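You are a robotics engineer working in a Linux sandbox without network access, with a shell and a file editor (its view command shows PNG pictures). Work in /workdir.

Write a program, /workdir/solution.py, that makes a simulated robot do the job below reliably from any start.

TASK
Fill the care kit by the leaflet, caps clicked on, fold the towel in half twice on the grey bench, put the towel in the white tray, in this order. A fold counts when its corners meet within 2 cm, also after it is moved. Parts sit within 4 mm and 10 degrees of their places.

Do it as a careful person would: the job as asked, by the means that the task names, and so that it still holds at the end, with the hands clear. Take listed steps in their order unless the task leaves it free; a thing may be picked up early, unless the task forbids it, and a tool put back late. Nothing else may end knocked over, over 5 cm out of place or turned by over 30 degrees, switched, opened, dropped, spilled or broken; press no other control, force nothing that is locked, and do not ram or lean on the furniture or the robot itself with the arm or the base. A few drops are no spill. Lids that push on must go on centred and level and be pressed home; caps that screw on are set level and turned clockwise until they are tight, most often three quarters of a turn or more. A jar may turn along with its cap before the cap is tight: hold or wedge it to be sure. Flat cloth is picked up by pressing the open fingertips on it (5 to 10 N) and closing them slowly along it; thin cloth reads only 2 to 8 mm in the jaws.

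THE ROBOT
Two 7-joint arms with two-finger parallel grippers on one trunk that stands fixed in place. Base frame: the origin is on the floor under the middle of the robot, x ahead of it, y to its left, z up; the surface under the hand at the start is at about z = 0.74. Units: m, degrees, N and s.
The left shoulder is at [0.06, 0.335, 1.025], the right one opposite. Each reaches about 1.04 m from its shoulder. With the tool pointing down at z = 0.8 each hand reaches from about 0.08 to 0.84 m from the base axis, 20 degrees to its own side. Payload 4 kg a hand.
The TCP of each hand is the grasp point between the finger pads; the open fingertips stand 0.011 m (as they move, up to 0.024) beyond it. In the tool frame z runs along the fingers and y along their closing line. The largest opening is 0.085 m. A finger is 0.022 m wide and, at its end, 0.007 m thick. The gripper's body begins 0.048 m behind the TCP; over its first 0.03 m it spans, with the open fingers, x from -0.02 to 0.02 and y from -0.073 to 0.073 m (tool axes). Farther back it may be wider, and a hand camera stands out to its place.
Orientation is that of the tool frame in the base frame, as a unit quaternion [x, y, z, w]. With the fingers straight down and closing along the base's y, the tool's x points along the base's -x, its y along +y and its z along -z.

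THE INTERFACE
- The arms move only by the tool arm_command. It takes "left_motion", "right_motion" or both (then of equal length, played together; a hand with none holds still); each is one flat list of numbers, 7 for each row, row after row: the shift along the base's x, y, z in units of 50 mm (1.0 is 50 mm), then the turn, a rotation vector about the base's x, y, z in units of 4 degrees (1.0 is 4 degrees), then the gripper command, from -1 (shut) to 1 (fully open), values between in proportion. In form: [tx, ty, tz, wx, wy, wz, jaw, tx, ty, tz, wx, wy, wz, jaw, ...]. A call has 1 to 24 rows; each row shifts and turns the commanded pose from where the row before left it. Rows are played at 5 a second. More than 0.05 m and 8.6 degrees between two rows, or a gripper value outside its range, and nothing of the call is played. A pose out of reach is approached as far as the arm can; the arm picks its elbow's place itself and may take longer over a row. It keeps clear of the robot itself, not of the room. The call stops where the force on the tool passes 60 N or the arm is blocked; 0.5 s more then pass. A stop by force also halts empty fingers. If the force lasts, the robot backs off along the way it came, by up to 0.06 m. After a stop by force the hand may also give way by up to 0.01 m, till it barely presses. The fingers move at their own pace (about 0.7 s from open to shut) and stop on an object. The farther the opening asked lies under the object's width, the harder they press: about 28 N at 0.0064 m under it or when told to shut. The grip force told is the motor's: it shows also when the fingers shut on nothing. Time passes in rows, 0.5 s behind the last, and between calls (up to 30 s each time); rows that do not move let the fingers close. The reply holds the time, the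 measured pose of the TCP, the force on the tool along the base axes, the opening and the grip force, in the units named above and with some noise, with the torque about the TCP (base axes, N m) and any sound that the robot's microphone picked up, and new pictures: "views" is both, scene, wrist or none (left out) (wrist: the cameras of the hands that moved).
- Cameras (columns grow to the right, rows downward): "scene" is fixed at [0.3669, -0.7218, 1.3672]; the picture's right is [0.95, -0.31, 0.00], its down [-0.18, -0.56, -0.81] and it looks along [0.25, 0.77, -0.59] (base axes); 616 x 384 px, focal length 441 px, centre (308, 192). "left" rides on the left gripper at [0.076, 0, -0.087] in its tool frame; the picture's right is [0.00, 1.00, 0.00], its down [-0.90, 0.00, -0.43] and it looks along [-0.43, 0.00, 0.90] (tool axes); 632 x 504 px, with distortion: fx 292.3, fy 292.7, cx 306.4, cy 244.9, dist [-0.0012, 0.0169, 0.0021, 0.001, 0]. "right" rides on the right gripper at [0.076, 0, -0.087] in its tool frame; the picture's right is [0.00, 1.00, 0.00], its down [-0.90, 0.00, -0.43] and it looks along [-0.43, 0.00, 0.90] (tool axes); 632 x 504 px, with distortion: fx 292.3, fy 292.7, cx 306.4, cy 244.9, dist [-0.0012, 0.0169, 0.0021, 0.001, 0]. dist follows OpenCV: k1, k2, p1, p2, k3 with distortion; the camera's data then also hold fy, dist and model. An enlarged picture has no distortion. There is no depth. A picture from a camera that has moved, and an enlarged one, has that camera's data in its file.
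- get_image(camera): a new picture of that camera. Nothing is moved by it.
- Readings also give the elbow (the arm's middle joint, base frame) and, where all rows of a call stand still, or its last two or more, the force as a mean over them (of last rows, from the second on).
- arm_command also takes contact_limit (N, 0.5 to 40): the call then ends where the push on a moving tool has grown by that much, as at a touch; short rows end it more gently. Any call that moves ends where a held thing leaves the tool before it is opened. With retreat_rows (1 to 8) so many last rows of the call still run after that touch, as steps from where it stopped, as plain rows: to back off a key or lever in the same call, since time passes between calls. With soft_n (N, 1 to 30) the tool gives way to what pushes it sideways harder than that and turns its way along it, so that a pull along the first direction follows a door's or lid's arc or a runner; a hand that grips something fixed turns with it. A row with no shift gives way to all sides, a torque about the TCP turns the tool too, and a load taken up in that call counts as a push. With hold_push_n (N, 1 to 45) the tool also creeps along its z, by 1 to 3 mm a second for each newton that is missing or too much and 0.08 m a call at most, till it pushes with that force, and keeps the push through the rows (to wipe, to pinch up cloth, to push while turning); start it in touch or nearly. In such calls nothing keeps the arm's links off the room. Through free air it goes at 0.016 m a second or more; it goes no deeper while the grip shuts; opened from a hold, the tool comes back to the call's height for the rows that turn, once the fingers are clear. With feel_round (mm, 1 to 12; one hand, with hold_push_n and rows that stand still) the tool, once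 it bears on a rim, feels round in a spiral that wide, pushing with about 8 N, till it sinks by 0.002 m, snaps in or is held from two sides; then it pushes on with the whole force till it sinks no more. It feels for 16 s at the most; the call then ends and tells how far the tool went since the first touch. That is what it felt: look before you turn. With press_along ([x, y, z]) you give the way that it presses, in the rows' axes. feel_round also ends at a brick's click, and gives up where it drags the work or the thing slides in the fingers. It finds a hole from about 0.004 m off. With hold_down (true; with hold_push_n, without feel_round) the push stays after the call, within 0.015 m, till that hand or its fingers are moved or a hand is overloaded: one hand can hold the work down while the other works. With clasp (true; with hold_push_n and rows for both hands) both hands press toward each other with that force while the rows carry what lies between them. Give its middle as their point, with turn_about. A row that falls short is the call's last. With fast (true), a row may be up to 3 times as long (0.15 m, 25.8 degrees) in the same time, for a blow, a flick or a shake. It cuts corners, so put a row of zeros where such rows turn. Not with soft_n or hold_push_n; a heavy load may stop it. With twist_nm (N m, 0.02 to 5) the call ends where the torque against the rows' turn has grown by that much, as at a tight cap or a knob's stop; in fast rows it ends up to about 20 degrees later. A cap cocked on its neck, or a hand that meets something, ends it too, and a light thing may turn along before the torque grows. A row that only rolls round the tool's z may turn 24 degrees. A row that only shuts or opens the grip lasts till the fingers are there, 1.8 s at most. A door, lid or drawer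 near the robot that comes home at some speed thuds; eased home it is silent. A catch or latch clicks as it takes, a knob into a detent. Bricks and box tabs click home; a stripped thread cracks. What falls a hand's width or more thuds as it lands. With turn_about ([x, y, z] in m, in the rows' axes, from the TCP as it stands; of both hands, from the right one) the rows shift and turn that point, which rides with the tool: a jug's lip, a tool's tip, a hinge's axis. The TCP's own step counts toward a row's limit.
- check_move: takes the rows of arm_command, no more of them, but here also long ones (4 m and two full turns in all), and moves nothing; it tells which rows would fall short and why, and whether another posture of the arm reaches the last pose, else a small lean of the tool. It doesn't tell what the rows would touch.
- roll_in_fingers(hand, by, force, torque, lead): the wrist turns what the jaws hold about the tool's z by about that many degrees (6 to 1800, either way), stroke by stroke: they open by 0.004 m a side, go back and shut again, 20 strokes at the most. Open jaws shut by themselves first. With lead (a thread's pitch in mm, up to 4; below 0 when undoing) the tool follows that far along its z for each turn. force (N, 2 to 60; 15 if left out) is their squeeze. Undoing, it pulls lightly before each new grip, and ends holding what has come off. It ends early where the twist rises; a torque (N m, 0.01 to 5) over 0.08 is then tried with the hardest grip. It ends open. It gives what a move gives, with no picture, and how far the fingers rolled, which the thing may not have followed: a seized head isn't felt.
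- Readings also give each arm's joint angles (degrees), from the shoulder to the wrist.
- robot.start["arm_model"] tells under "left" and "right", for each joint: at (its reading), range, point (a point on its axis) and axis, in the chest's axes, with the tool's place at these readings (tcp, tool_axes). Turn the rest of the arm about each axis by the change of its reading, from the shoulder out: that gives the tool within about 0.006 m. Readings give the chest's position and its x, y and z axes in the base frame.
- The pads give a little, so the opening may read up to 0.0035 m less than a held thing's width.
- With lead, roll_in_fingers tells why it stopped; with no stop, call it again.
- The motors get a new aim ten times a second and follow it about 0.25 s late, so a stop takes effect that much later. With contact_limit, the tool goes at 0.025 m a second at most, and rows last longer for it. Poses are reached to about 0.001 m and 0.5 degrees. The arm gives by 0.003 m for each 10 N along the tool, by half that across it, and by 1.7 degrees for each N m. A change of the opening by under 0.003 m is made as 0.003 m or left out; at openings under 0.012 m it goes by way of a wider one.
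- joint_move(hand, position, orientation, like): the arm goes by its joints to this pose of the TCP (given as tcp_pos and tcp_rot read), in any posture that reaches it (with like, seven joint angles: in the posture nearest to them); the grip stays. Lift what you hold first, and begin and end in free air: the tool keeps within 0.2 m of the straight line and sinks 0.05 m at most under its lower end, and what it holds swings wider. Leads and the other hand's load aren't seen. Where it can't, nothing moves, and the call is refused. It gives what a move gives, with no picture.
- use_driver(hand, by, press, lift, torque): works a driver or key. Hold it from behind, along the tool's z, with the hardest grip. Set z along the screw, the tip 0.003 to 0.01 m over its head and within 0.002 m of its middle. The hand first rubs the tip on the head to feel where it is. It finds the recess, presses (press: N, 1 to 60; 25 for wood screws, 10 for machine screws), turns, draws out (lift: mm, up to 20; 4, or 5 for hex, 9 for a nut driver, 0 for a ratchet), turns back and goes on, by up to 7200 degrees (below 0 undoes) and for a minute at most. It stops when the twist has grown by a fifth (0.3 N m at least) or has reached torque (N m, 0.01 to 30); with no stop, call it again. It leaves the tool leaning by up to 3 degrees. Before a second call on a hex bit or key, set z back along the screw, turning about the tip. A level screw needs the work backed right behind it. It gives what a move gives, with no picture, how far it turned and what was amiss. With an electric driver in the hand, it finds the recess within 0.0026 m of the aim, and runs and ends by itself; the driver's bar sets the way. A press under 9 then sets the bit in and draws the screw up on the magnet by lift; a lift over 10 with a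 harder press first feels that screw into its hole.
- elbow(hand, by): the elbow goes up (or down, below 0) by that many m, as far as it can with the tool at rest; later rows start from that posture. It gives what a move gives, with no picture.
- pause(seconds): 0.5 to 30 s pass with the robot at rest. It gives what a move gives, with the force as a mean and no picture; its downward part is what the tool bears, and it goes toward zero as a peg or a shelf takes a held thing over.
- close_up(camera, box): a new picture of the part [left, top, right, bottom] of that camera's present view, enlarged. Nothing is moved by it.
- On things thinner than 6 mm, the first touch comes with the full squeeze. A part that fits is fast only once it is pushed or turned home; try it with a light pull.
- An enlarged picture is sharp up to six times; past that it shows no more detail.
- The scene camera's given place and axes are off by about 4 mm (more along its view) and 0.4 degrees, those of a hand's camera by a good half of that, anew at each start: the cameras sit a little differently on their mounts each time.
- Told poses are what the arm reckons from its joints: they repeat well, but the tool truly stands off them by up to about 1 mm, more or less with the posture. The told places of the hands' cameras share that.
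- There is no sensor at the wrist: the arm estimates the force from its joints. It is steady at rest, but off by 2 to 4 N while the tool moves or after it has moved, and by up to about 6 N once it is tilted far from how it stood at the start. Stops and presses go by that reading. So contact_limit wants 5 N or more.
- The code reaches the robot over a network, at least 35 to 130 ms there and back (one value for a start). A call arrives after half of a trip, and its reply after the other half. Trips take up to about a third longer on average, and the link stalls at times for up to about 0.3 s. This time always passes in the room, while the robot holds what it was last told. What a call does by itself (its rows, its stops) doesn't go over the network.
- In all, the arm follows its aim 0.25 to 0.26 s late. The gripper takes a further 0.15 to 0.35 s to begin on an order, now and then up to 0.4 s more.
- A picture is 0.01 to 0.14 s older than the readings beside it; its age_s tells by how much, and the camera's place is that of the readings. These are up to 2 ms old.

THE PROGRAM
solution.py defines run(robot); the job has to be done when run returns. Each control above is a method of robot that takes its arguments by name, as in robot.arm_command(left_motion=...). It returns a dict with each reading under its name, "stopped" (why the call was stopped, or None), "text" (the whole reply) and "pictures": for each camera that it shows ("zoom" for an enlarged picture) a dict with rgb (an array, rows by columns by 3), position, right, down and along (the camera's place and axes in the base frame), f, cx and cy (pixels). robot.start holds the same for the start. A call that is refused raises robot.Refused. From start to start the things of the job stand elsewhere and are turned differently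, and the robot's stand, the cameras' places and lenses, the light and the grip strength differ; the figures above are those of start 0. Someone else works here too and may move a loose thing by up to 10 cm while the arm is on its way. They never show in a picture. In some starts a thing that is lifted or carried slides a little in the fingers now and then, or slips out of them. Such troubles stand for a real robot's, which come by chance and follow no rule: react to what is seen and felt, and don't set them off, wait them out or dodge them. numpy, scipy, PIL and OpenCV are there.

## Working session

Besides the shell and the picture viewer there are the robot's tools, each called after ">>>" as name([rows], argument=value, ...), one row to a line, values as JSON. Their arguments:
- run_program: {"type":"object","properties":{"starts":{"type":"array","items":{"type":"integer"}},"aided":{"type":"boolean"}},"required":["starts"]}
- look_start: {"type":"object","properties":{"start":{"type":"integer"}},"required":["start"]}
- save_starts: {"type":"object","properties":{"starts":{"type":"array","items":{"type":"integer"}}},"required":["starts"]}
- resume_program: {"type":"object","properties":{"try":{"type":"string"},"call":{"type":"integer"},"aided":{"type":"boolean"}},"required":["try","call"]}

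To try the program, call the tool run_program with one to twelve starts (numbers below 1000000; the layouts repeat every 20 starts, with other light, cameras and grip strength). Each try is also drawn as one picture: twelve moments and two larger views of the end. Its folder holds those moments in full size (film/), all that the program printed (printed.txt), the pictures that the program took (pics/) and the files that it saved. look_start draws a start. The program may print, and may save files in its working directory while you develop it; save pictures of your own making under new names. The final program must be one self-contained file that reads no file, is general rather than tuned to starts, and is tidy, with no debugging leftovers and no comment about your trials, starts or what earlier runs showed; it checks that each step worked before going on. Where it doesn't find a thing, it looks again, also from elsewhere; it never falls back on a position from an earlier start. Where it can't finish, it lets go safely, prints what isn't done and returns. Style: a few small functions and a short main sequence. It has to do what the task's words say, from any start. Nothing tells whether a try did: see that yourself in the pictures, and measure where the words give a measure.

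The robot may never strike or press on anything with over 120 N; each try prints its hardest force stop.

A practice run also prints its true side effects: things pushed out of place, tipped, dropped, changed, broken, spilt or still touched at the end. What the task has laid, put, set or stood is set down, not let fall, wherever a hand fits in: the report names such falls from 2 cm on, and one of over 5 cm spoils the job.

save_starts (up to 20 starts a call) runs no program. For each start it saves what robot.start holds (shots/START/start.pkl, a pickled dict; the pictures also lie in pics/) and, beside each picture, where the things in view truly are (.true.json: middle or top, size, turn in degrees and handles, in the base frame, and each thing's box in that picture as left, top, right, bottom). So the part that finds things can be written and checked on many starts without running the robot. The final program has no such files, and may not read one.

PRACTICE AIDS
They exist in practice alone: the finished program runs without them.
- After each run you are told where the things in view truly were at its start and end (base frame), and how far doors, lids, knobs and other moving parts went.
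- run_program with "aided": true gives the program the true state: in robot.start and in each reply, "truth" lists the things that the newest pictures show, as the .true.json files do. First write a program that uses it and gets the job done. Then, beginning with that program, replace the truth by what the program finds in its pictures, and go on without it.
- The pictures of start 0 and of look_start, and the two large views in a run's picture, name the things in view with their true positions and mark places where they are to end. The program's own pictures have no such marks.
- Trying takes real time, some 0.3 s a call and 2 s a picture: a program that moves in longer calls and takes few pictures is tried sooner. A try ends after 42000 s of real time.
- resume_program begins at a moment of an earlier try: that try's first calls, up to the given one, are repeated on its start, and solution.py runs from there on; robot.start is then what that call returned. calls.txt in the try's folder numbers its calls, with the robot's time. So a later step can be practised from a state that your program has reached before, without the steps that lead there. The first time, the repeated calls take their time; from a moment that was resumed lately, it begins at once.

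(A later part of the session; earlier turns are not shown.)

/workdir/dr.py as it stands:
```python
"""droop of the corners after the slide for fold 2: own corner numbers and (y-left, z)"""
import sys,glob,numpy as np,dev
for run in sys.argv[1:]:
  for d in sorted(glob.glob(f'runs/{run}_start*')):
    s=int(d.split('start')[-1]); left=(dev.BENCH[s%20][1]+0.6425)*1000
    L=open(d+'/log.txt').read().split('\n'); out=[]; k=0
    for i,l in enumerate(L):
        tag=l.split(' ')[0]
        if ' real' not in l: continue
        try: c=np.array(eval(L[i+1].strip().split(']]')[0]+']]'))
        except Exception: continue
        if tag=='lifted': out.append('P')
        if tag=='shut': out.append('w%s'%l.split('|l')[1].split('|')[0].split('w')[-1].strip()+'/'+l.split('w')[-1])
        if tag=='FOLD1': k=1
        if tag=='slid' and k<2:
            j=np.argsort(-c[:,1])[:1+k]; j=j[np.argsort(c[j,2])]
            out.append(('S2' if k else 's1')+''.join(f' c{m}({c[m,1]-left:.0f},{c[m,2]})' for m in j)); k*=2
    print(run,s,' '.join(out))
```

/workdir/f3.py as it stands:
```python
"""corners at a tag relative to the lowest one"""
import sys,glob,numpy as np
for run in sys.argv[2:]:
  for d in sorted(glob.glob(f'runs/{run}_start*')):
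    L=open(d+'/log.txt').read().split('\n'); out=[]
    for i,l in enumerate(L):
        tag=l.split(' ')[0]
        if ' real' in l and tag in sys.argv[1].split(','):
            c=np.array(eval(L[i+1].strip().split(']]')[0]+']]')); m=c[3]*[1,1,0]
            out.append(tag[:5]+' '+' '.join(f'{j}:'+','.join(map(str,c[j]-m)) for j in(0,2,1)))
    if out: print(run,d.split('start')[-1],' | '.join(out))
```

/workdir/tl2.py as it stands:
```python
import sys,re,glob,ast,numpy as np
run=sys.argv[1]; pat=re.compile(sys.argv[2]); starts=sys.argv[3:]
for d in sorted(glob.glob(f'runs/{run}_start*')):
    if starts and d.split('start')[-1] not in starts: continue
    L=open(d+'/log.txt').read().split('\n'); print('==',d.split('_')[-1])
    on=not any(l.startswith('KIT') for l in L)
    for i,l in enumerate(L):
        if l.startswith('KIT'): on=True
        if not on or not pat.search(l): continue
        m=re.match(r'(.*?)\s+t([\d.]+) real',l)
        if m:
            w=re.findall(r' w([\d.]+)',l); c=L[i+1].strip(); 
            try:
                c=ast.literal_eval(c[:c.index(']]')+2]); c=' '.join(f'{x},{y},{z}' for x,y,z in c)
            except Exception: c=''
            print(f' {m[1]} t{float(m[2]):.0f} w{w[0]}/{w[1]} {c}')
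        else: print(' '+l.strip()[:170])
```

```bash
cd /workdir; python3 dr.py 056; python3 f3.py FOLD1,FOLD2,END 056; python3 tl2.py 056 'anew|SPOILT|Not done|in tray|neat|edge |stack err| off \[' | cut -c1-130
```

```text
056 200 w4.5/4.0 P w4.5/4.0 P w2.5/2.7 P s1 c1(14,-20) P s1 c2(28,-3) P
056 201 w3.2/4.7 P s1 c2(26,-4) P s1 c1(4,-24) P S2 c2(26,-14) c1(12,-3)
056 202 w7.6/4.8 P s1 c2(25,1) P s1 c1(16,-22) P S2 c2(25,-12) c1(24,-9)
056 203 w2.8/3.7 P s1 c2(28,-8) P w2.3/2.8 P w6.4/3.7 P
056 204 w3.6/3.1 P s1 c2(28,-4) P s1 c1(30,-2) P S2 c2(26,-7) c1(28,5)
056 205 w4.0/6.9 P s1 c2(28,-6) P s1 c1(17,-22) P S2 c2(26,-12) c1(24,-9)
056 206 w3.9/2.5 P s1 c2(27,-11) P s1 c1(16,-13) P S2 c2(26,-12) c1(23,-10)
056 207 w3.2/6.0 P s1 c2(28,-5) P w6.4/2.0 P w4.0/6.0 P
056 208 w7.6/4.8 P s1 c2(28,-8) P s1 c1(25,-13) P S2 c1(28,-11) c2(26,-11)
056 210 w3.3/5.3 P s1 c2(27,-1) P s1 c1(12,-26) P S2 c2(25,-15) c1(13,-3)
056 212 w6.3/7.9 P s1 c2(29,-4) P s1 c1(18,-17) P S2 c2(27,-11) c1(19,-4)
056 218 w7.5/6.9 P s1 c2(28,-1) P s1 c1(17,-21) P S2 c2(24,-15) c1(22,-12)
056 201 FOLD1 0:-6,2,8 2:15,294,4 1:31,280,3 | FOLD2 0:-8,2,7 2:-5,7,13 1:6,21,9
056 202 FOLD1 0:-4,2,9 2:11,295,4 1:12,289,5 | FOLD2 0:-6,2,5 2:-3,4,8 1:-1,4,7
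056 204 FOLD1 0:3,3,3 2:29,294,2 1:40,293,9 | FOLD2 0:0,4,3 2:-4,5,8 1:5,4,7
056 205 FOLD1 0:-3,4,9 2:12,295,1 1:21,294,3 | FOLD2 0:-5,3,6 2:-5,5,13 1:0,4,12
056 206 FOLD1 0:-3,4,4 2:12,295,1 1:27,293,3 | FOLD2 0:-3,4,6 2:-43,188,1 1:12,7,19
056 208 FOLD1 0:-8,10,6 2:7,297,1 1:17,299,3 | FOLD2 0:-9,9,5 2:-7,13,6 1:0,12,5 | END 0:26,-52,4 2:23,-35,3 1:31,-40,3
056 210 FOLD1 0:-1,3,8 2:5,294,1 1:22,278,2 | FOLD2 0:-2,3,7 2:-3,7,13 1:15,21,8
056 212 FOLD1 0:-3,-1,14 2:16,296,1 1:19,287,3 | FOLD2 0:-5,-2,12 2:-2,5,11 1:-8,14,11 | END 0:26,-87,16 2:27,-85,8 1:22,-80,7
056 218 FOLD1 0:-6,6,10 2:21,293,1 1:33,291,3 | FOLD2 0:-9,4,4 2:-5,6,16 1:4,5,13 | END 0:-19,3,14 2:-10,-1,20 1:-15,-13,23
== start200
 right off [[-33, -3, -22]] w 2.0
 edge 0.0 overhang 0.016 0.016
 left off [[-24, -4, -22]] w 1.5
 right off [[21, 24, -50], [-25, 9, -29]] w 2.5
 edge -0.001 overhang 0.024 0.024
 left off [[-27, -3, -23]] w 2.0
 Beginning anew: a corner is not where it should be
 Not done: fold the towel twice, put the towel in the tray (dev time limit).
== start201
 right off [[-24, 4, -26]] w 1.5
 edge -0.003 overhang 0.022 0.022
 left off [[-30, 1, -19]] w 1.5
 right off [[-30, -1, -28]] w 1.5
 edge -0.003 overhang 0.017 0.017
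 left off [[-11, 0, -7]] w 2.0
 neat [154.0, 308.0] 0.0437 0.923
 edge 0.0 overhang 0.023 0.023
 stack err [[-8, -1], [-1, -2]]
 left off [[-39, 1, -10], [-49, -6, -26]] w 2.5
 neat [157.0, 158.0] 0.0223 0.899
 edge 0.0 overhang 0.035 0.028
 left off [[-53, -1, -32], [-36, 5, -19], [-46, 7, -34], [-52, -13, -22]] w 4.0
 right off [[-31, 35, -4], [-2, -1, -3], [-22, -1, -22], [-25, 39, 19]] w 3.2
 right off [[-26, 35, -14], [-11, 0, -2], [-30, -3, -22], [-32, 40, 21]] w 3.2
 Beginning anew: the right hand did not get all layers
 Not done: fold the towel twice, put the towel in the tray (dev time limit).
== start202
 right off [[-26, 3, -26]] w 1.6
 edge 0.0 overhang 0.022 0.022
 left off [[-28, 0, -19]] w 2.0
 right off [[-27, 2, -29]] w 1.6
 edge 0.0 overhang 0.016 0.016
 left off [[-23, 0, -26]] w 2.0
 neat [155.0, 306.0] 0.0439 0.927
 edge 0.0 overhang 0.02 0.02
 stack err [[-4, 1], [0, -1]]
 left off [[-50, -2, -22], [-55, -7, -24]] w 2.8
 neat [154.0, 163.0] 0.0221 0.88
 edge 0.0 overhang 0.042 0.027
 left off [[-48, 4, -37], [-45, 10, -34], [-42, 12, -36], [-47, -12, -30]] w 4.4
 right off [[-29, 3, -29], [-13, -3, -3], [-26, -29, -7], [-25, 28, 6]] w 2.4
 right off [[-37, -1, -29], [-20, -12, -10], [-33, -30, -4], [-32, 29, 1]] w 2.4
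 Beginning anew: the right hand did not get all layers
 Not done: fold the towel twice, put the towel in the tray (dev time limit).
== start203
 right off [[-27, 5, -16]] w 1.6
 edge 0.0 overhang 0.024 0.024
 left off [[-24, 0, -25]] w 1.6
 Beginning anew: no corner hangs from the left hand
 Not done: fold the towel twice, put the towel in the tray (dev time limit).
== start204
 right off [[-27, -1, -22]] w 1.6
 edge 0.0 overhang 0.024 0.024
 left off [[-25, 2, -21]] w 1.6
 right off [[-17, 14, -22]] w 1.6
 edge 0.0 overhang 0.027 0.027
 left off [[-23, 0, -25]] w 1.6
 neat [157.0, 308.0] 0.0447 0.923
 edge 0.0 overhang 0.025 0.025
 stack err [[-1, 0], [-4, -3]]
 left off [[-50, -1, -23], [-57, -5, -23]] w 2.3
 neat [157.0, 166.0] 0.0229 0.884
 edge 0.0 overhang 0.04 0.028
 left off [[-48, 7, -31], [-47, 8, -27], [-44, 15, -36], [-48, -12, -27]] w 3.9
 right off [[-20, 0, -26], [-8, -1, -22], [-26, -30, 0], [-22, 29, 8]] w 2.3
 right off [[-29, 5, -26], [-14, -1, -21], [-34, -31, 1], [-29, 30, 2]] w 2.9
 Beginning anew: the right hand did not get all layers
 Not done: fold the towel twice, put the towel in the tray (dev time limit).
== start205
 right off [[-29, -1, -22]] w 1.7
 edge -0.001 overhang 0.023 0.023
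 left off [[-26, 3, -24]] w 2.0
 right off [[-27, 10, -24]] w 1.7
 edge -0.002 overhang 0.019 0.019
 left off [[-23, 0, -29]] w 2.0
 neat [154.0, 302.0] 0.0432 0.927
 edge 0.0 overhang 0.023 0.023
 stack err [[-3, 1], [0, -3]]
 left off [[-51, -6, -21], [-55, -10, -24]] w 2.6
 neat [155.0, 159.0] 0.0219 0.891
 edge 0.0 overhang 0.038 0.031
 left off [[-49, 1, -33], [-47, 8, -30], [-45, 13, -35], [-50, -10, -25]] w 4.3
 right off [[-37, 10, -13], [-17, 0, -27], [-24, -4, -25], [-35, 20, 17]] w 2.3
 right off [[-46, 26, -1], [-25, 1, -25], [-32, -4, -24], [-39, 31, 20]] w 2.3
 Beginning anew: the right hand did not get all layers
 Not done: fold the towel twice, put the towel in the tray (dev time limit).
== start206
 right off [[-29, 11, -22]] w 1.7
 edge 0.0 overhang 0.023 0.023
 left off [[-29, -1, -23]] w 1.7
 right off [[-26, 8, -25], [63, 42, -16]] w 1.7
 edge 0.0 overhang 0.02 0.02
 left off [[-22, 0, -20]] w 2.0
 neat [158.0, 307.0] 0.0447 0.922
 edge -0.0 overhang 0.024 0.024
 stack err [[-1, -1], [1, -6]]
 left off [[-39, -6, -22], [-59, -27, -8]] w 2.5
 neat [177.0, 180.0] 0.0257 0.807
 Beginning anew: the second fold is askew
 Not done: fold the towel twice, put the towel in the tray (dev time limit).
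== start207
 right off [[-27, 4, -19]] w 1.6
 edge 0.0 overhang 0.023 0.023
 left off [[-27, 1, -23]] w 2.0
 Beginning anew: no corner hangs from the left hand
 Not done: fold the towel twice, put the towel in the tray (dev time limit).
== start208
 right off [[-30, 0, -19]] w 1.5
 edge -0.001 overhang 0.024 0.024
 left off [[-29, 0, -24]] w 2.0
 right off [[-31, 0, -21]] w 2.0
 edge 0.0 overhang 0.02 0.02
 left off [[-20, 0, -24]] w 2.0
 neat [154.0, 308.0] 0.044 0.928
 edge 0.0 overhang 0.022 0.022
 stack err [[-8, 10], [1, 1]]
 left off [[-47, -5, -25], [-55, -8, -22]] w 2.4
 neat [154.0, 163.0] 0.0224 0.894
 edge -0.004 overhang 0.039 0.028
 left off [[-47, 3, -36], [-43, 3, -28], [-41, 9, -36], [-56, -11, -25]] w 4.3
 right off [[-24, 1, -29], [-18, 0, -23], [-26, -5, -20], [-23, 31, 35]] w 3.6
 neat [177.0, 177.0] 0.0258 0.825
 in tray [[-75, -74], [-70, -62], [-78, -57], [-101, -22]]
 Not done: put the towel in the tray (the towel does not lie neatly in the tray).
== start210
 right off [[-27, 3, -27]] w 1.5
 edge 0.0 overhang 0.023 0.023
 left off [[-27, 1, -22]] w 1.5
 right off [[-30, 0, -24]] w 1.5
 edge -0.003 overhang 0.017 0.017
 left off [[-12, -1, -9]] w 2.0
 neat [156.0, 306.0] 0.044 0.92
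 edge 0.0 overhang 0.023 0.023
 stack err [[-2, 0], [-1, -3]]
 left off [[-40, -2, -7], [-56, -12, -22]] w 2.4
 neat [154.0, 162.0] 0.0221 0.884
 edge 0.0 overhang 0.04 0.03
 left off [[-47, 9, -32], [-31, 9, -14], [-41, 17, -34], [-48, -12, -27]] w 4.0
 right off [[-23, -1, -28], [-6, -1, -4], [-24, -29, -2], [-14, 29, -3]] w 2.9
 right off [[-31, -2, -28], [-14, -3, -5], [-32, -29, -4], [-29, 30, 4]] w 2.4
 Beginning anew: the right hand did not get all layers
 Not done: fold the towel twice, put the towel in the tray (dev time limit).
== start212
 right off [[-26, 6, -24]] w 1.7
 edge 0.0 overhang 0.025 0.025
 left off [[-29, 3, -24]] w 1.7
 right off [[-40, 6, -24], [30, 51, -24]] w 1.7
 edge 0.0 overhang 0.02 0.02
 left off [[-24, -7, -20]] w 1.7
 neat [153.0, 310.0] 0.0436 0.922
 edge 0.0 overhang 0.023 0.023
 stack err [[0, 0], [-3, -2]]
 left off [[-62, -8, -8], [-57, -11, -23]] w 2.3
 neat [156.0, 160.0] 0.0225 0.902
 edge 0.0 overhang 0.039 0.032
 left off [[-52, 1, -37], [-35, 7, -38], [-43, 4, -33], [-46, -9, -28]] w 4.0
 right off [[-26, 3, -6], [-30, -3, -13], [-24, -2, -22], [-24, 22, 19]] w 5.0
 neat [180.0, 188.0] 0.0256 0.758
 in tray [[-74, -59], [-78, -52], [-73, -57], [-100, 28]]
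 Not done: put the towel in the tray (the towel does not lie neatly in the tray).
== start218
 right off [[-26, 2, -26]] w 2.1
 edge 0.0 overhang 0.024 0.024
 left off [[-26, 2, -21]] w 2.1
 right off [[-26, 1, -25]] w 2.1
 edge -0.001 overhang 0.022 0.022
 left off [[-21, -8, -23]] w 1.5
 neat [155.0, 307.0] 0.0437 0.92
 edge 0.0 overhang 0.025 0.025
 stack err [[-4, 0], [3, -5]]
 left off [[-47, -8, -21], [-55, -11, -22]] w 2.7
 neat [158.0, 162.0] 0.0225 0.875
 edge 0.0 overhang 0.035 0.033
 left off [[-49, -1, -32], [-48, 9, -22], [-45, 10, -31], [-51, -11, -21]] w 4.5
 right off [[-21, 6, -22], [-6, 1, -26], [-22, -1, -21], [-18, 3, -2]] w 5.1
 neat [147.0, 158.0] 0.0211 0.911
 in tray [[-71, 74], [-67, 58], [-62, 70], [-52, 71]]
```

```bash
cd /workdir && python3 pv2.py 8 245 0.19 '056_200,201,202,203,204,205,206,207,208,210,212,218:FOLD1:left:m' '056_200,201,202,203,204,205,206,207,208,210,212,218:FOLD2:left:m'  '056_200,201,202,203,204,205,206,207,208,210,212,218:END:right:m'
```

```text
24
```

View /workdir/viz/a.png

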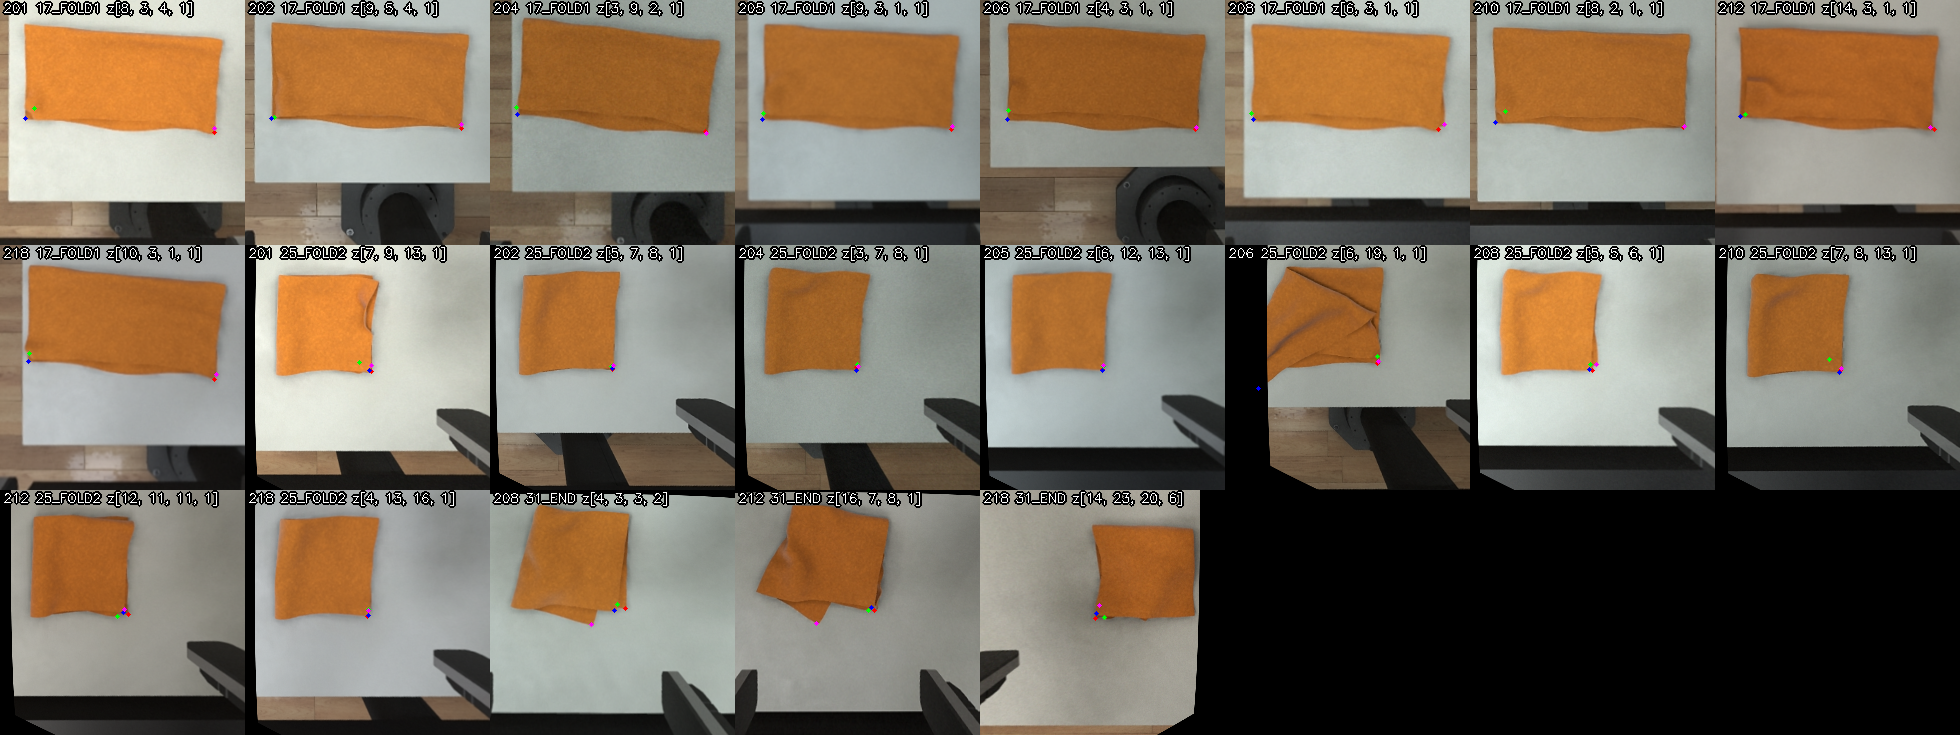

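```bash
cd /workdir && ls && wc -l src/*.py && cat src/a_base.py
```

```text
__pycache__
build.sh
cal011.pkl
dev.py
dr.py
exp_air.py
exp_face.py
exp_flap.py
exp_fold.py
exp_fold2.py
exp_grip.py
exp_kit1.py
exp_kit2.py
exp_lay.py
exp_pat.py
exp_reach.py
exp_reach2.py
exp_reach3.py
exp_reach4.py
exp_rel.py
exp_rel2.py
exp_towel1.py
exp_towel10.py
exp_towel11.py
exp_towel12.py
exp_towel13.py
exp_towel14.py
exp_towel15.py
exp_towel2.py
exp_towel3.py
exp_towel4.py
exp_towel5.py
exp_towel6.py
exp_towel7.py
exp_towel8.py
exp_towel9.py
f2.py
f3.py
fake.py
j2.py
j3.py
jl.py
js.py
k10.py
k9.py
kd.py
kin.py
lib0.py
m1.py
m2.py
m3.py
m4.py
mont.py
old_a_base1.py
old_b_kit1.py
old_c_towel1.py
old_c_towel2.py
old_c_towel3.py
old_c_towel4.py
old_c_towel5.py
old_c_towel6.py
old_c_towel7.py
old_src10
old_src11
old_src12
old_src13
old_src14
old_src15
old_src8
old_src9
pe.py
pics
pv.py
pv2.py
queue.txt
runs
shots
smoke_towel.py
sol.py
solution.py
src
start0
t1.py
t10.py
t11.py
t11b.py
t12.py
t13.py
t14.py
t15.py
t16.py
t17.py
t18.py
t19.py
t2.py
t20.py
t21.py
t22.py
t3.py
t4.py
t5.py
t6.py
t7.py
t8.py
t9.py
tl.py
tl2.py
trays.json
truth.py
v1.py
v2.py
v3.py
v5.py
viz
vz.py
z1.py
z2.py
  383 src/a_base.py
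  493 src/b_kit.py
  287 src/c_towel.py
  539 src/d_fold.py
   32 src/e_main.py
 1734 total
"""Fill the care kit, fold the towel twice and lay it in the tray."""
import itertools

import cv2
import numpy as np
from scipy import ndimage
from scipy.optimize import least_squares
from scipy.spatial.transform import Rotation

HANDS = ("left", "right")
SIDE = {"left": 1.0, "right": -1.0}
SHOULDER = {"left": np.array([0.06, 0.335, 1.025]), "right": np.array([0.06, -0.335, 1.025])}
WRIST_TO_TCP = 0.31
ARM_FOLDED, ARM_REACH = 0.262, 0.715
UPPER_ARM, FOREARM = 0.42, 0.315
OPEN = 0.085
BENCH_Z = 0.74
CAMERA_IN_TOOL = np.array([0.076, 0.0, -0.087])
CAMERA_PITCH = 25.5
UP = np.array([0.0, 0.0, 1.0])
FINGERS_DOWN = Rotation.from_quat([0.0, 1.0, 0.0, 0.0])
FELL_SHORT = "the arm fell short"
STEPS = ("fill the kit", "fold the towel twice", "put the towel in the tray")


class Failed(Exception):
    """A step of the job cannot be finished."""


# ---------------------------------------------------------------- geometry

def unit(v):
    return np.asarray(v, float) / max(np.linalg.norm(v), 1e-9)


def heading(degrees):
    return np.array([np.cos(np.radians(degrees)), np.sin(np.radians(degrees))])


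def bearing(v):
    return float(np.degrees(np.arctan2(v[1], v[0])))


def wrap(degrees):
    return (degrees + 180.0) % 360.0 - 180.0


def across(v):
    return np.array([-v[1], v[0]])


def from_frame(frame, xy):
    """Base-frame places of points that are given in a frame (x, y, yaw)."""
    xy = np.asarray(xy, float)
    return frame[:2] + xy[..., :1] * heading(frame[2]) + xy[..., 1:2] * heading(frame[2] + 90)


def to_frame(frame, xy):
    return (np.asarray(xy)[..., :2] - frame[:2]) @ np.array([heading(frame[2]), heading(frame[2] + 90)]).T


def at_height(xy, z):
    xy = np.asarray(xy, float)[..., :2]
    return np.concatenate([xy, np.broadcast_to(z, xy.shape[:-1])[..., None]], axis=-1)


# ---------------------------------------------------------------- motion
# A pose is [x, y, z, yaw, lean x, lean y, opening]. The yaw is not wrapped, so that it also
# says which way round the wrist turns; at 180 the camera is on the far side of the hand.
# The lean is the horizontal direction, in degrees, that the fingers point to.

def pose(position, yaw, lean=(0.0, 0.0), opening=OPEN):
    return np.array([*position, yaw, *lean, opening], float)


def changed(p, shift=(0.0, 0.0, 0.0), z=None, opening=None):
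    p = p.copy()
    p[:3] += shift
    p[2] = p[2] if z is None else z
    p[6] = p[6] if opening is None else opening
    return p


def rotation(p):
    lean = Rotation.from_rotvec([p[5], -p[4], 0.0], degrees=True)
    return lean * Rotation.from_euler("z", p[3], degrees=True) * FINGERS_DOWN


def finger_length(opening):
    """How far the fingertips stand beyond the TCP; the linkage pushes them out as it shuts."""
    return np.sqrt(0.0575 ** 2 - (opening / 2 - 0.0055) ** 2) - 0.033


def easy_yaw(hand, xy):
    """The yaw at which the last joint is in the middle of its range."""
    return 180.0 + bearing(np.asarray(xy)[:2] - SHOULDER[hand][:2])


def stretch(hand, p, shifts=0.0):
    """Distance from the shoulder to the wrist, also with the pose shifted."""
    return np.linalg.norm(p[:3] + shifts - WRIST_TO_TCP * rotation(p).apply(UP) - SHOULDER[hand], axis=-1)


def at_ease(hand, p):
    """Whether the arm reaches a pose without standing its upper arm on end."""
    return ARM_FOLDED + 0.01 < stretch(hand, p) < ARM_REACH and stretch(hand, p, -UPPER_ARM * UP) > FOREARM + 0.03


def within_reach(hand, p, outward=None):
    """The pose, with the fingers leant away from the shoulder or toward it as far as the arm needs."""
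    p = p.copy()
    outward = unit(p[:2] - SHOULDER[hand][:2]) if outward is None else outward
    for _ in range(45):
        p[4:6] += outward * (int(stretch(hand, p) > ARM_REACH) - int(stretch(hand, p) < ARM_FOLDED))
    return p


def rows(start, path):
    """The rows of arm_command that lead from a pose through the poses of a path."""
    numbers = []
    for last, p in zip([start, *path], path):
        turn = (rotation(p) * rotation(last).inv()).as_rotvec(degrees=True)
        numbers += [*(p[:3] - last[:3]) / 0.05, *turn / 4, np.clip(2 * p[6] / OPEN - 1, -1, 1)]
    return [float(v) for v in numbers]


class Arms:
    """Keeps the commanded pose of both hands and turns poses into rows."""

    def __init__(self, robot):
        self.robot = robot
        self.reply = robot.start
        self.pose = {}
        self.mount = {hand: np.zeros(6) for hand in HANDS}
        for hand in HANDS:
            yaw = easy_yaw(hand, self.position(hand)) - SIDE[hand] * self.reply[hand + "_joint angles"][6]
            self.pose[hand] = pose(self.position(hand), yaw, opening=min(self.width(hand), OPEN))
            self.sync(hand)

    def position(self, hand):
        return np.array(self.reply[hand + "_tcp_pos"])

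    def force(self, hand):
        return np.array(self.reply[hand + "_force"])

    def width(self, hand):
        return self.reply[hand + "_gripper_width"]

    def sync(self, hand):
        """Take the measured pose as the commanded one."""
        old = self.pose[hand]
        turn = Rotation.from_quat(self.reply[hand + "_tcp_rot"])
        along = turn.apply(UP)
        lean = unit(along[:2]) * np.degrees(np.arccos(min(-along[2], 1.0)))
        rest = rotation(pose(UP, 0.0, lean)).inv() * turn
        yaw = -bearing(rest.apply([1.0, 0.0, 0.0]))
        self.pose[hand] = pose(self.position(hand), old[3] + wrap(yaw - old[3]), lean, old[6])

    def send(self, paths, options):
        """One call with a pose a row for each hand in paths. Returns why it did not get to their end, if so."""
        self.reply = self.robot.arm_command(**{h + "_motion": rows(self.pose[h], path) for h, path in paths.items()}, **options)
        self.pose.update({h: path[-1].copy() for h, path in paths.items()})
        why = self.reply["stopped"] or (FELL_SHORT if any(map(self.astray, paths)) else None)
        for hand in paths if why else ():
            self.sync(hand)
        return why

    def play(self, paths, **options):
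        """Play paths of any length; an arm that falls short gets a second try."""
        for first in range(0, len(next(iter(paths.values()))), 24):
            part = {h: path[first:first + 24] for h, path in paths.items()}
            why = self.send(part, options)
            if why == FELL_SHORT:
                print("   short", {h: ((self.pose[h] - path[-1])[:6] * [1000, 1000, 1000, 1, 1, 1]).round().tolist() for h, path in part.items()})
                again = self.lines([{h: path[-1] for h, path in part.items()}], 0.03, 2)
                why = self.send({h: path[:24] for h, path in again.items()}, options)
            if why:
                return why
        return None

    def astray(self, hand):
        """Whether the hand is off its commanded pose without pressing on something."""
        turn = Rotation.from_quat(self.reply[hand + "_tcp_rot"]) * rotation(self.pose[hand]).inv()
        off = np.linalg.norm(self.position(hand) - self.pose[hand][:3]) > 0.008 or turn.magnitude() > np.radians(6)
        return off and np.linalg.norm(self.force(hand)) < 9

    def lines(self, goals, step, rest):
        """Paths that go straight through the goals, each a dict of poses by hand, then stand for rest rows."""
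        paths = {hand: [self.pose[hand]] for hand in goals[0]}
        for goal in goals:
            spans = [np.abs(goal[hand] - path[-1]) for hand, path in paths.items()]
            count = max(max(np.linalg.norm(s[:3]) / step, (s[3] + np.linalg.norm(s[4:6])) / 8.4) for s in spans)
            for hand, path in paths.items():
                path += list(np.linspace(path[-1], goal[hand], max(int(np.ceil(count - 1e-6)), 1) + 1)[1:])
        return {hand: path[1:] + path[-1:] * rest for hand, path in paths.items()}

    def move(self, *goals, step=0.04, rest=0, **options):
        return self.play(self.lines(goals, step, rest), **options)

    def go(self, hand, *poses, **options):
        return self.move(*[{hand: p} for p in poses], **options)

    def reaches(self, *goals):
        """Whether the hands could go straight through the goals, eight at the most."""
        motions = {}
        for hand in goals[0]:
            nodes = [self.pose[hand]] + [goal[hand] for goal in goals]
            motions[hand + "_motion"] = rows(nodes[0], [p for a, b in zip(nodes, nodes[1:]) for p in np.linspace(a, b, 4)[1:]])
        try:
            self.checked = self.robot.check_move(**motions)["text"]
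            return "short" not in self.checked
        except self.robot.Refused:
            return False

    def twisted(self, hand):
        """Whether the arm has wound itself round its shoulder or has turned its wrist over."""
        joints, p = self.reply[hand + "_joint angles"], self.pose[hand]
        toward = -SIDE[hand] * bearing(p[:3] - WRIST_TO_TCP * rotation(p).apply(UP) - SHOULDER[hand])
        return joints[1] < 0 or abs(joints[0] - toward) > 75 or joints[5] < 0

    def untwist(self, hand, p=None):
        """If the arm is twisted, go by its joints to a pose, or to the present one, in the usual posture."""
        if not self.twisted(hand):
            return
        p = self.pose[hand] if p is None else p
        wrist = p[:3] - WRIST_TO_TCP * rotation(p).apply(UP)
        like = [-SIDE[hand] * bearing(wrist - SHOULDER[hand]) - 15, 25, -25, 100, 10, 60, SIDE[hand] * (easy_yaw(hand, wrist) - p[3])]
        print("untwist", hand, self.reply[hand + "_joint angles"])
        try:
            self.reply = self.robot.joint_move(hand=hand, position=p[:3].tolist(), orientation=rotation(p).as_quat().tolist(),
                                               like=[float(np.clip(j, -170, 170)) for j in like])
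        except self.robot.Refused as why:
            print("   now refused", why)
            return
        print("   now", self.reply[hand + "_joint angles"], self.reply["t"])
        self.pose[hand] = changed(p, opening=self.pose[hand][6])
        self.sync(hand)

    def seen(self, hand):
        """The hand's picture from the end of the last move."""
        picture = self.reply.get("pictures", {}).get(hand) or self.robot.get_image(camera=hand)["pictures"][hand]
        return remounted(picture, self.mount[hand])

    def close_up(self, hand, picture, point, half):
        """An enlarged picture of what lies within half of a point in the hand's present picture."""
        size = np.clip(half * picture["f"] / np.linalg.norm(point - picture["position"]), 40, 200) * np.array([1.25, 1.0])
        middle = np.clip(project(picture, point), size, picture["rgb"].shape[1::-1] - size)
        reply = self.robot.close_up(camera=hand, box=[int(v) for v in (*middle - size, *middle + size)])
        return remounted(reply["pictures"]["zoom"], self.mount[hand])


# ---------------------------------------------------------------- pictures

def project(picture, points):
    """Pixels of points in the base frame."""
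    d = np.asarray(points, float) - picture["position"]
    depth = np.maximum(d @ picture["along"], 1e-3)
    x, y = d @ picture["right"] / depth, d @ picture["down"] / depth
    if "dist" in picture:
        k1, k2, p1, p2, k3 = picture["dist"]
        r2 = np.minimum(x * x + y * y, 4.0)
        gain = 1 + r2 * (k1 + r2 * (k2 + r2 * k3))
        x, y = (x * gain + 2 * p1 * x * y + p2 * (r2 + 2 * x * x),
                y * gain + p1 * (r2 + 2 * y * y) + 2 * p2 * x * y)
    return np.stack([picture["cx"] + picture["f"] * x, picture["cy"] + picture.get("fy", picture["f"]) * y], axis=-1)


def triangulate(pictures, pixels, guess):
    """The point that is seen at a pixel of each picture, and by how much the lines of sight miss it."""
    def misses(point):
        return np.concatenate([(project(p, point) - pixel) / p["f"] * np.linalg.norm(guess - p["position"]) for p, pixel in zip(pictures, pixels)])

    fit = least_squares(misses, guess, method="lm")
    return fit.x, np.abs(fit.fun).max()


def sample(image, pixels, outside=0.0):
    """Values of an image at pixels (rows by columns by 2) that count from the picture's corner."""
    pixels = (pixels - 0.5).astype(np.float32)
    return cv2.remap(image, pixels[..., 0], pixels[..., 1], cv2.INTER_LINEAR,
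                     borderMode=cv2.BORDER_CONSTANT, borderValue=[outside] * 4)


class Plan:
    """A square grid on a level plane; the first index runs along x, the second along y."""

    def __init__(self, centre, half, cell, z):
        self.cell, self.z = cell, z
        self.size = 2 * int(round(half / cell)) + 1
        self.origin = np.asarray(centre, float)[:2] - cell * (self.size // 2)
        self.points = at_height(self.place(np.moveaxis(np.indices((self.size, self.size)), 0, -1)), z)

    def place(self, index):
        return self.origin + self.cell * np.asarray(index)

    def index(self, xy):
        return (np.asarray(xy)[..., :2] - self.origin) / self.cell

    def draw(self, picture, image, outside=0.0):
        return sample(image, project(picture, self.points), outside)


def remounted(picture, mount):
    """The picture with its camera shifted and turned in its own axes."""
    axes = np.array([picture["right"], picture["down"], picture["along"]])
    right, down, along = Rotation.from_rotvec(mount[3:]).as_matrix().T @ axes
    return dict(picture, position=picture["position"] + mount[:3] @ axes, right=right, down=down, along=along)


def in_view(picture, pixels):
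    """Which pixels lie in the picture and clear of the fingers."""
    rows, columns = picture["rgb"].shape[:2]
    fingers = (pixels[..., 1] > picture["cy"] + 25) & ("dist" in picture)
    return (pixels > 2).all(axis=-1) & (pixels < [columns - 2, rows - 2]).all(axis=-1) & ~fingers


def steps_seen(picture, frame, model, reach):
    """Where the steps from dark to light of a model (rows of x, y, z and the way to the light side) are seen:
    model points, pixels and normals in m a pixel. Also how many of the model's points were in view."""
    model = np.array(model)
    points = at_height(from_frame(frame, model), model[:, 2])
    outward = at_height(from_frame(frame * [0, 0, 1], model[:, 3:]), 0.0)
    offsets = np.linspace(-reach, reach, 41)
    lines = project(picture, points[:, None] + offsets[:, None] * outward[:, None])
    rise = np.gradient(sample(cv2.GaussianBlur(picture["rgb"].mean(axis=2), (0, 0), 0.7), lines), offsets, axis=1)
    peak = rise.argmax(axis=1)
    weight = np.maximum(rise - 0.5 * rise.max(axis=1, keepdims=True), 0) * (np.abs(offsets - offsets[peak, None]) < 0.0015)
    found = points + outward * (weight @ offsets / (weight.sum(axis=1) + 1e-9))[:, None]
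    pixels = project(picture, found)
    tangent = project(picture, found + 0.001 * np.cross(outward, UP)) - pixels
    scale = np.linalg.norm(found - picture["position"], axis=1) / picture["f"] / (np.linalg.norm(tangent, axis=1) + 1e-9)
    visible = in_view(picture, lines).all(axis=1)
    seen = visible & (peak > 1) & (peak < 39) & (rise.max(axis=1) > 12 * np.percentile(picture["rgb"][::8, ::8], 80))
    return model[seen, :3], pixels[seen], (tangent[:, ::-1] * [-1, 1] * scale[:, None])[seen], visible.sum()


def fit_edges(model_of, pictures, frame, mount, reach):
    """The frame of a thing with straight edges, the camera's mounting error (refined only from
    several pictures), and the share of the edges in view that agree with them."""
    steps = np.diag([0.001, 0.001, 0.4, 0.001, 0.001, 0.001, 0.003, 0.003, 0.003])[:9 if len(pictures) > 1 else 3]
    state = np.r_[frame, mount]
    for width in (reach, max(reach / 2, 0.003), 0.003, 0.002):
        edges = [steps_seen(remounted(p, state[3:]), state[:3], model_of(state[:3], p["position"]), width) for p in pictures]

        def gaps(trial):
            return 1000 * np.concatenate([
                ((project(remounted(picture, trial[3:]), at_height(from_frame(trial, model), model[:, 2])) - pixels) * normals).sum(axis=1)
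                for picture, (model, pixels, normals, _) in zip(pictures, edges)])

        def misfit(change):
            trial, soft = state + change @ steps, 200 * width
            return np.r_[soft * np.arctan(gaps(trial) / soft), 0.2 * change[:3], 500 * trial[3:6], 400 * trial[6:]]

        state = state + least_squares(misfit, np.zeros(len(steps)), max_nfev=15).x @ steps
    return state[:3], state[3:], np.sum(np.abs(gaps(state)) < 1.5) / (sum(edge[3] for edge in edges) + 15)


def bench_colour(picture):
    """The colour of the commonest plain, nearly grey surface in a picture."""
    rgb = cv2.GaussianBlur(picture["rgb"].astype(np.float32), (0, 0), 2)[::4, ::4].reshape(-1, 3) + 4
    tint = np.log(rgb[:, [0, 2]] / rgb[:, [1]])
    grey = (np.abs(tint).max(axis=1) < 0.28) & (rgb[:, 1] > 0.5 * np.percentile(rgb[:, 1], 90))
    if grey.sum() < 50:
        return np.full(3, 160.0)
    votes, *edges = np.histogram2d(*tint[grey].T, bins=56, range=[[-0.28, 0.28]] * 2)
    peak = np.unravel_index(ndimage.gaussian_filter(votes, 1.0).argmax(), votes.shape)
    mode = np.array([edge[k] + 0.005 for edge, k in zip(edges, peak)])
    return np.median(rgb[grey & (np.abs(tint - mode).max(axis=1) < 0.04)], axis=0)


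def balanced(picture, white=None, blur=0.8):
    """The picture's colours relative to the bench's."""
    rgb = cv2.GaussianBlur(picture["rgb"].astype(np.float32), (0, 0), blur) + 4
    return (rgb / (bench_colour(picture) if white is None else white)).astype(np.float32)


def view_pose(hand, target, distance, yaw, lean=0.0, off_axis=0.0, opening=OPEN):
    """A pose whose camera has the target off_axis degrees above the middle of its picture.
    The fingers lean toward the camera's side by lean degrees."""
    p = pose(UP, yaw, -lean * heading(yaw), opening)
    angle = np.radians(CAMERA_PITCH - off_axis)
    p[:3] = target - rotation(p).apply(CAMERA_IN_TOOL + distance * np.array([-np.sin(angle), 0.0, np.cos(angle)]))
    return p
```

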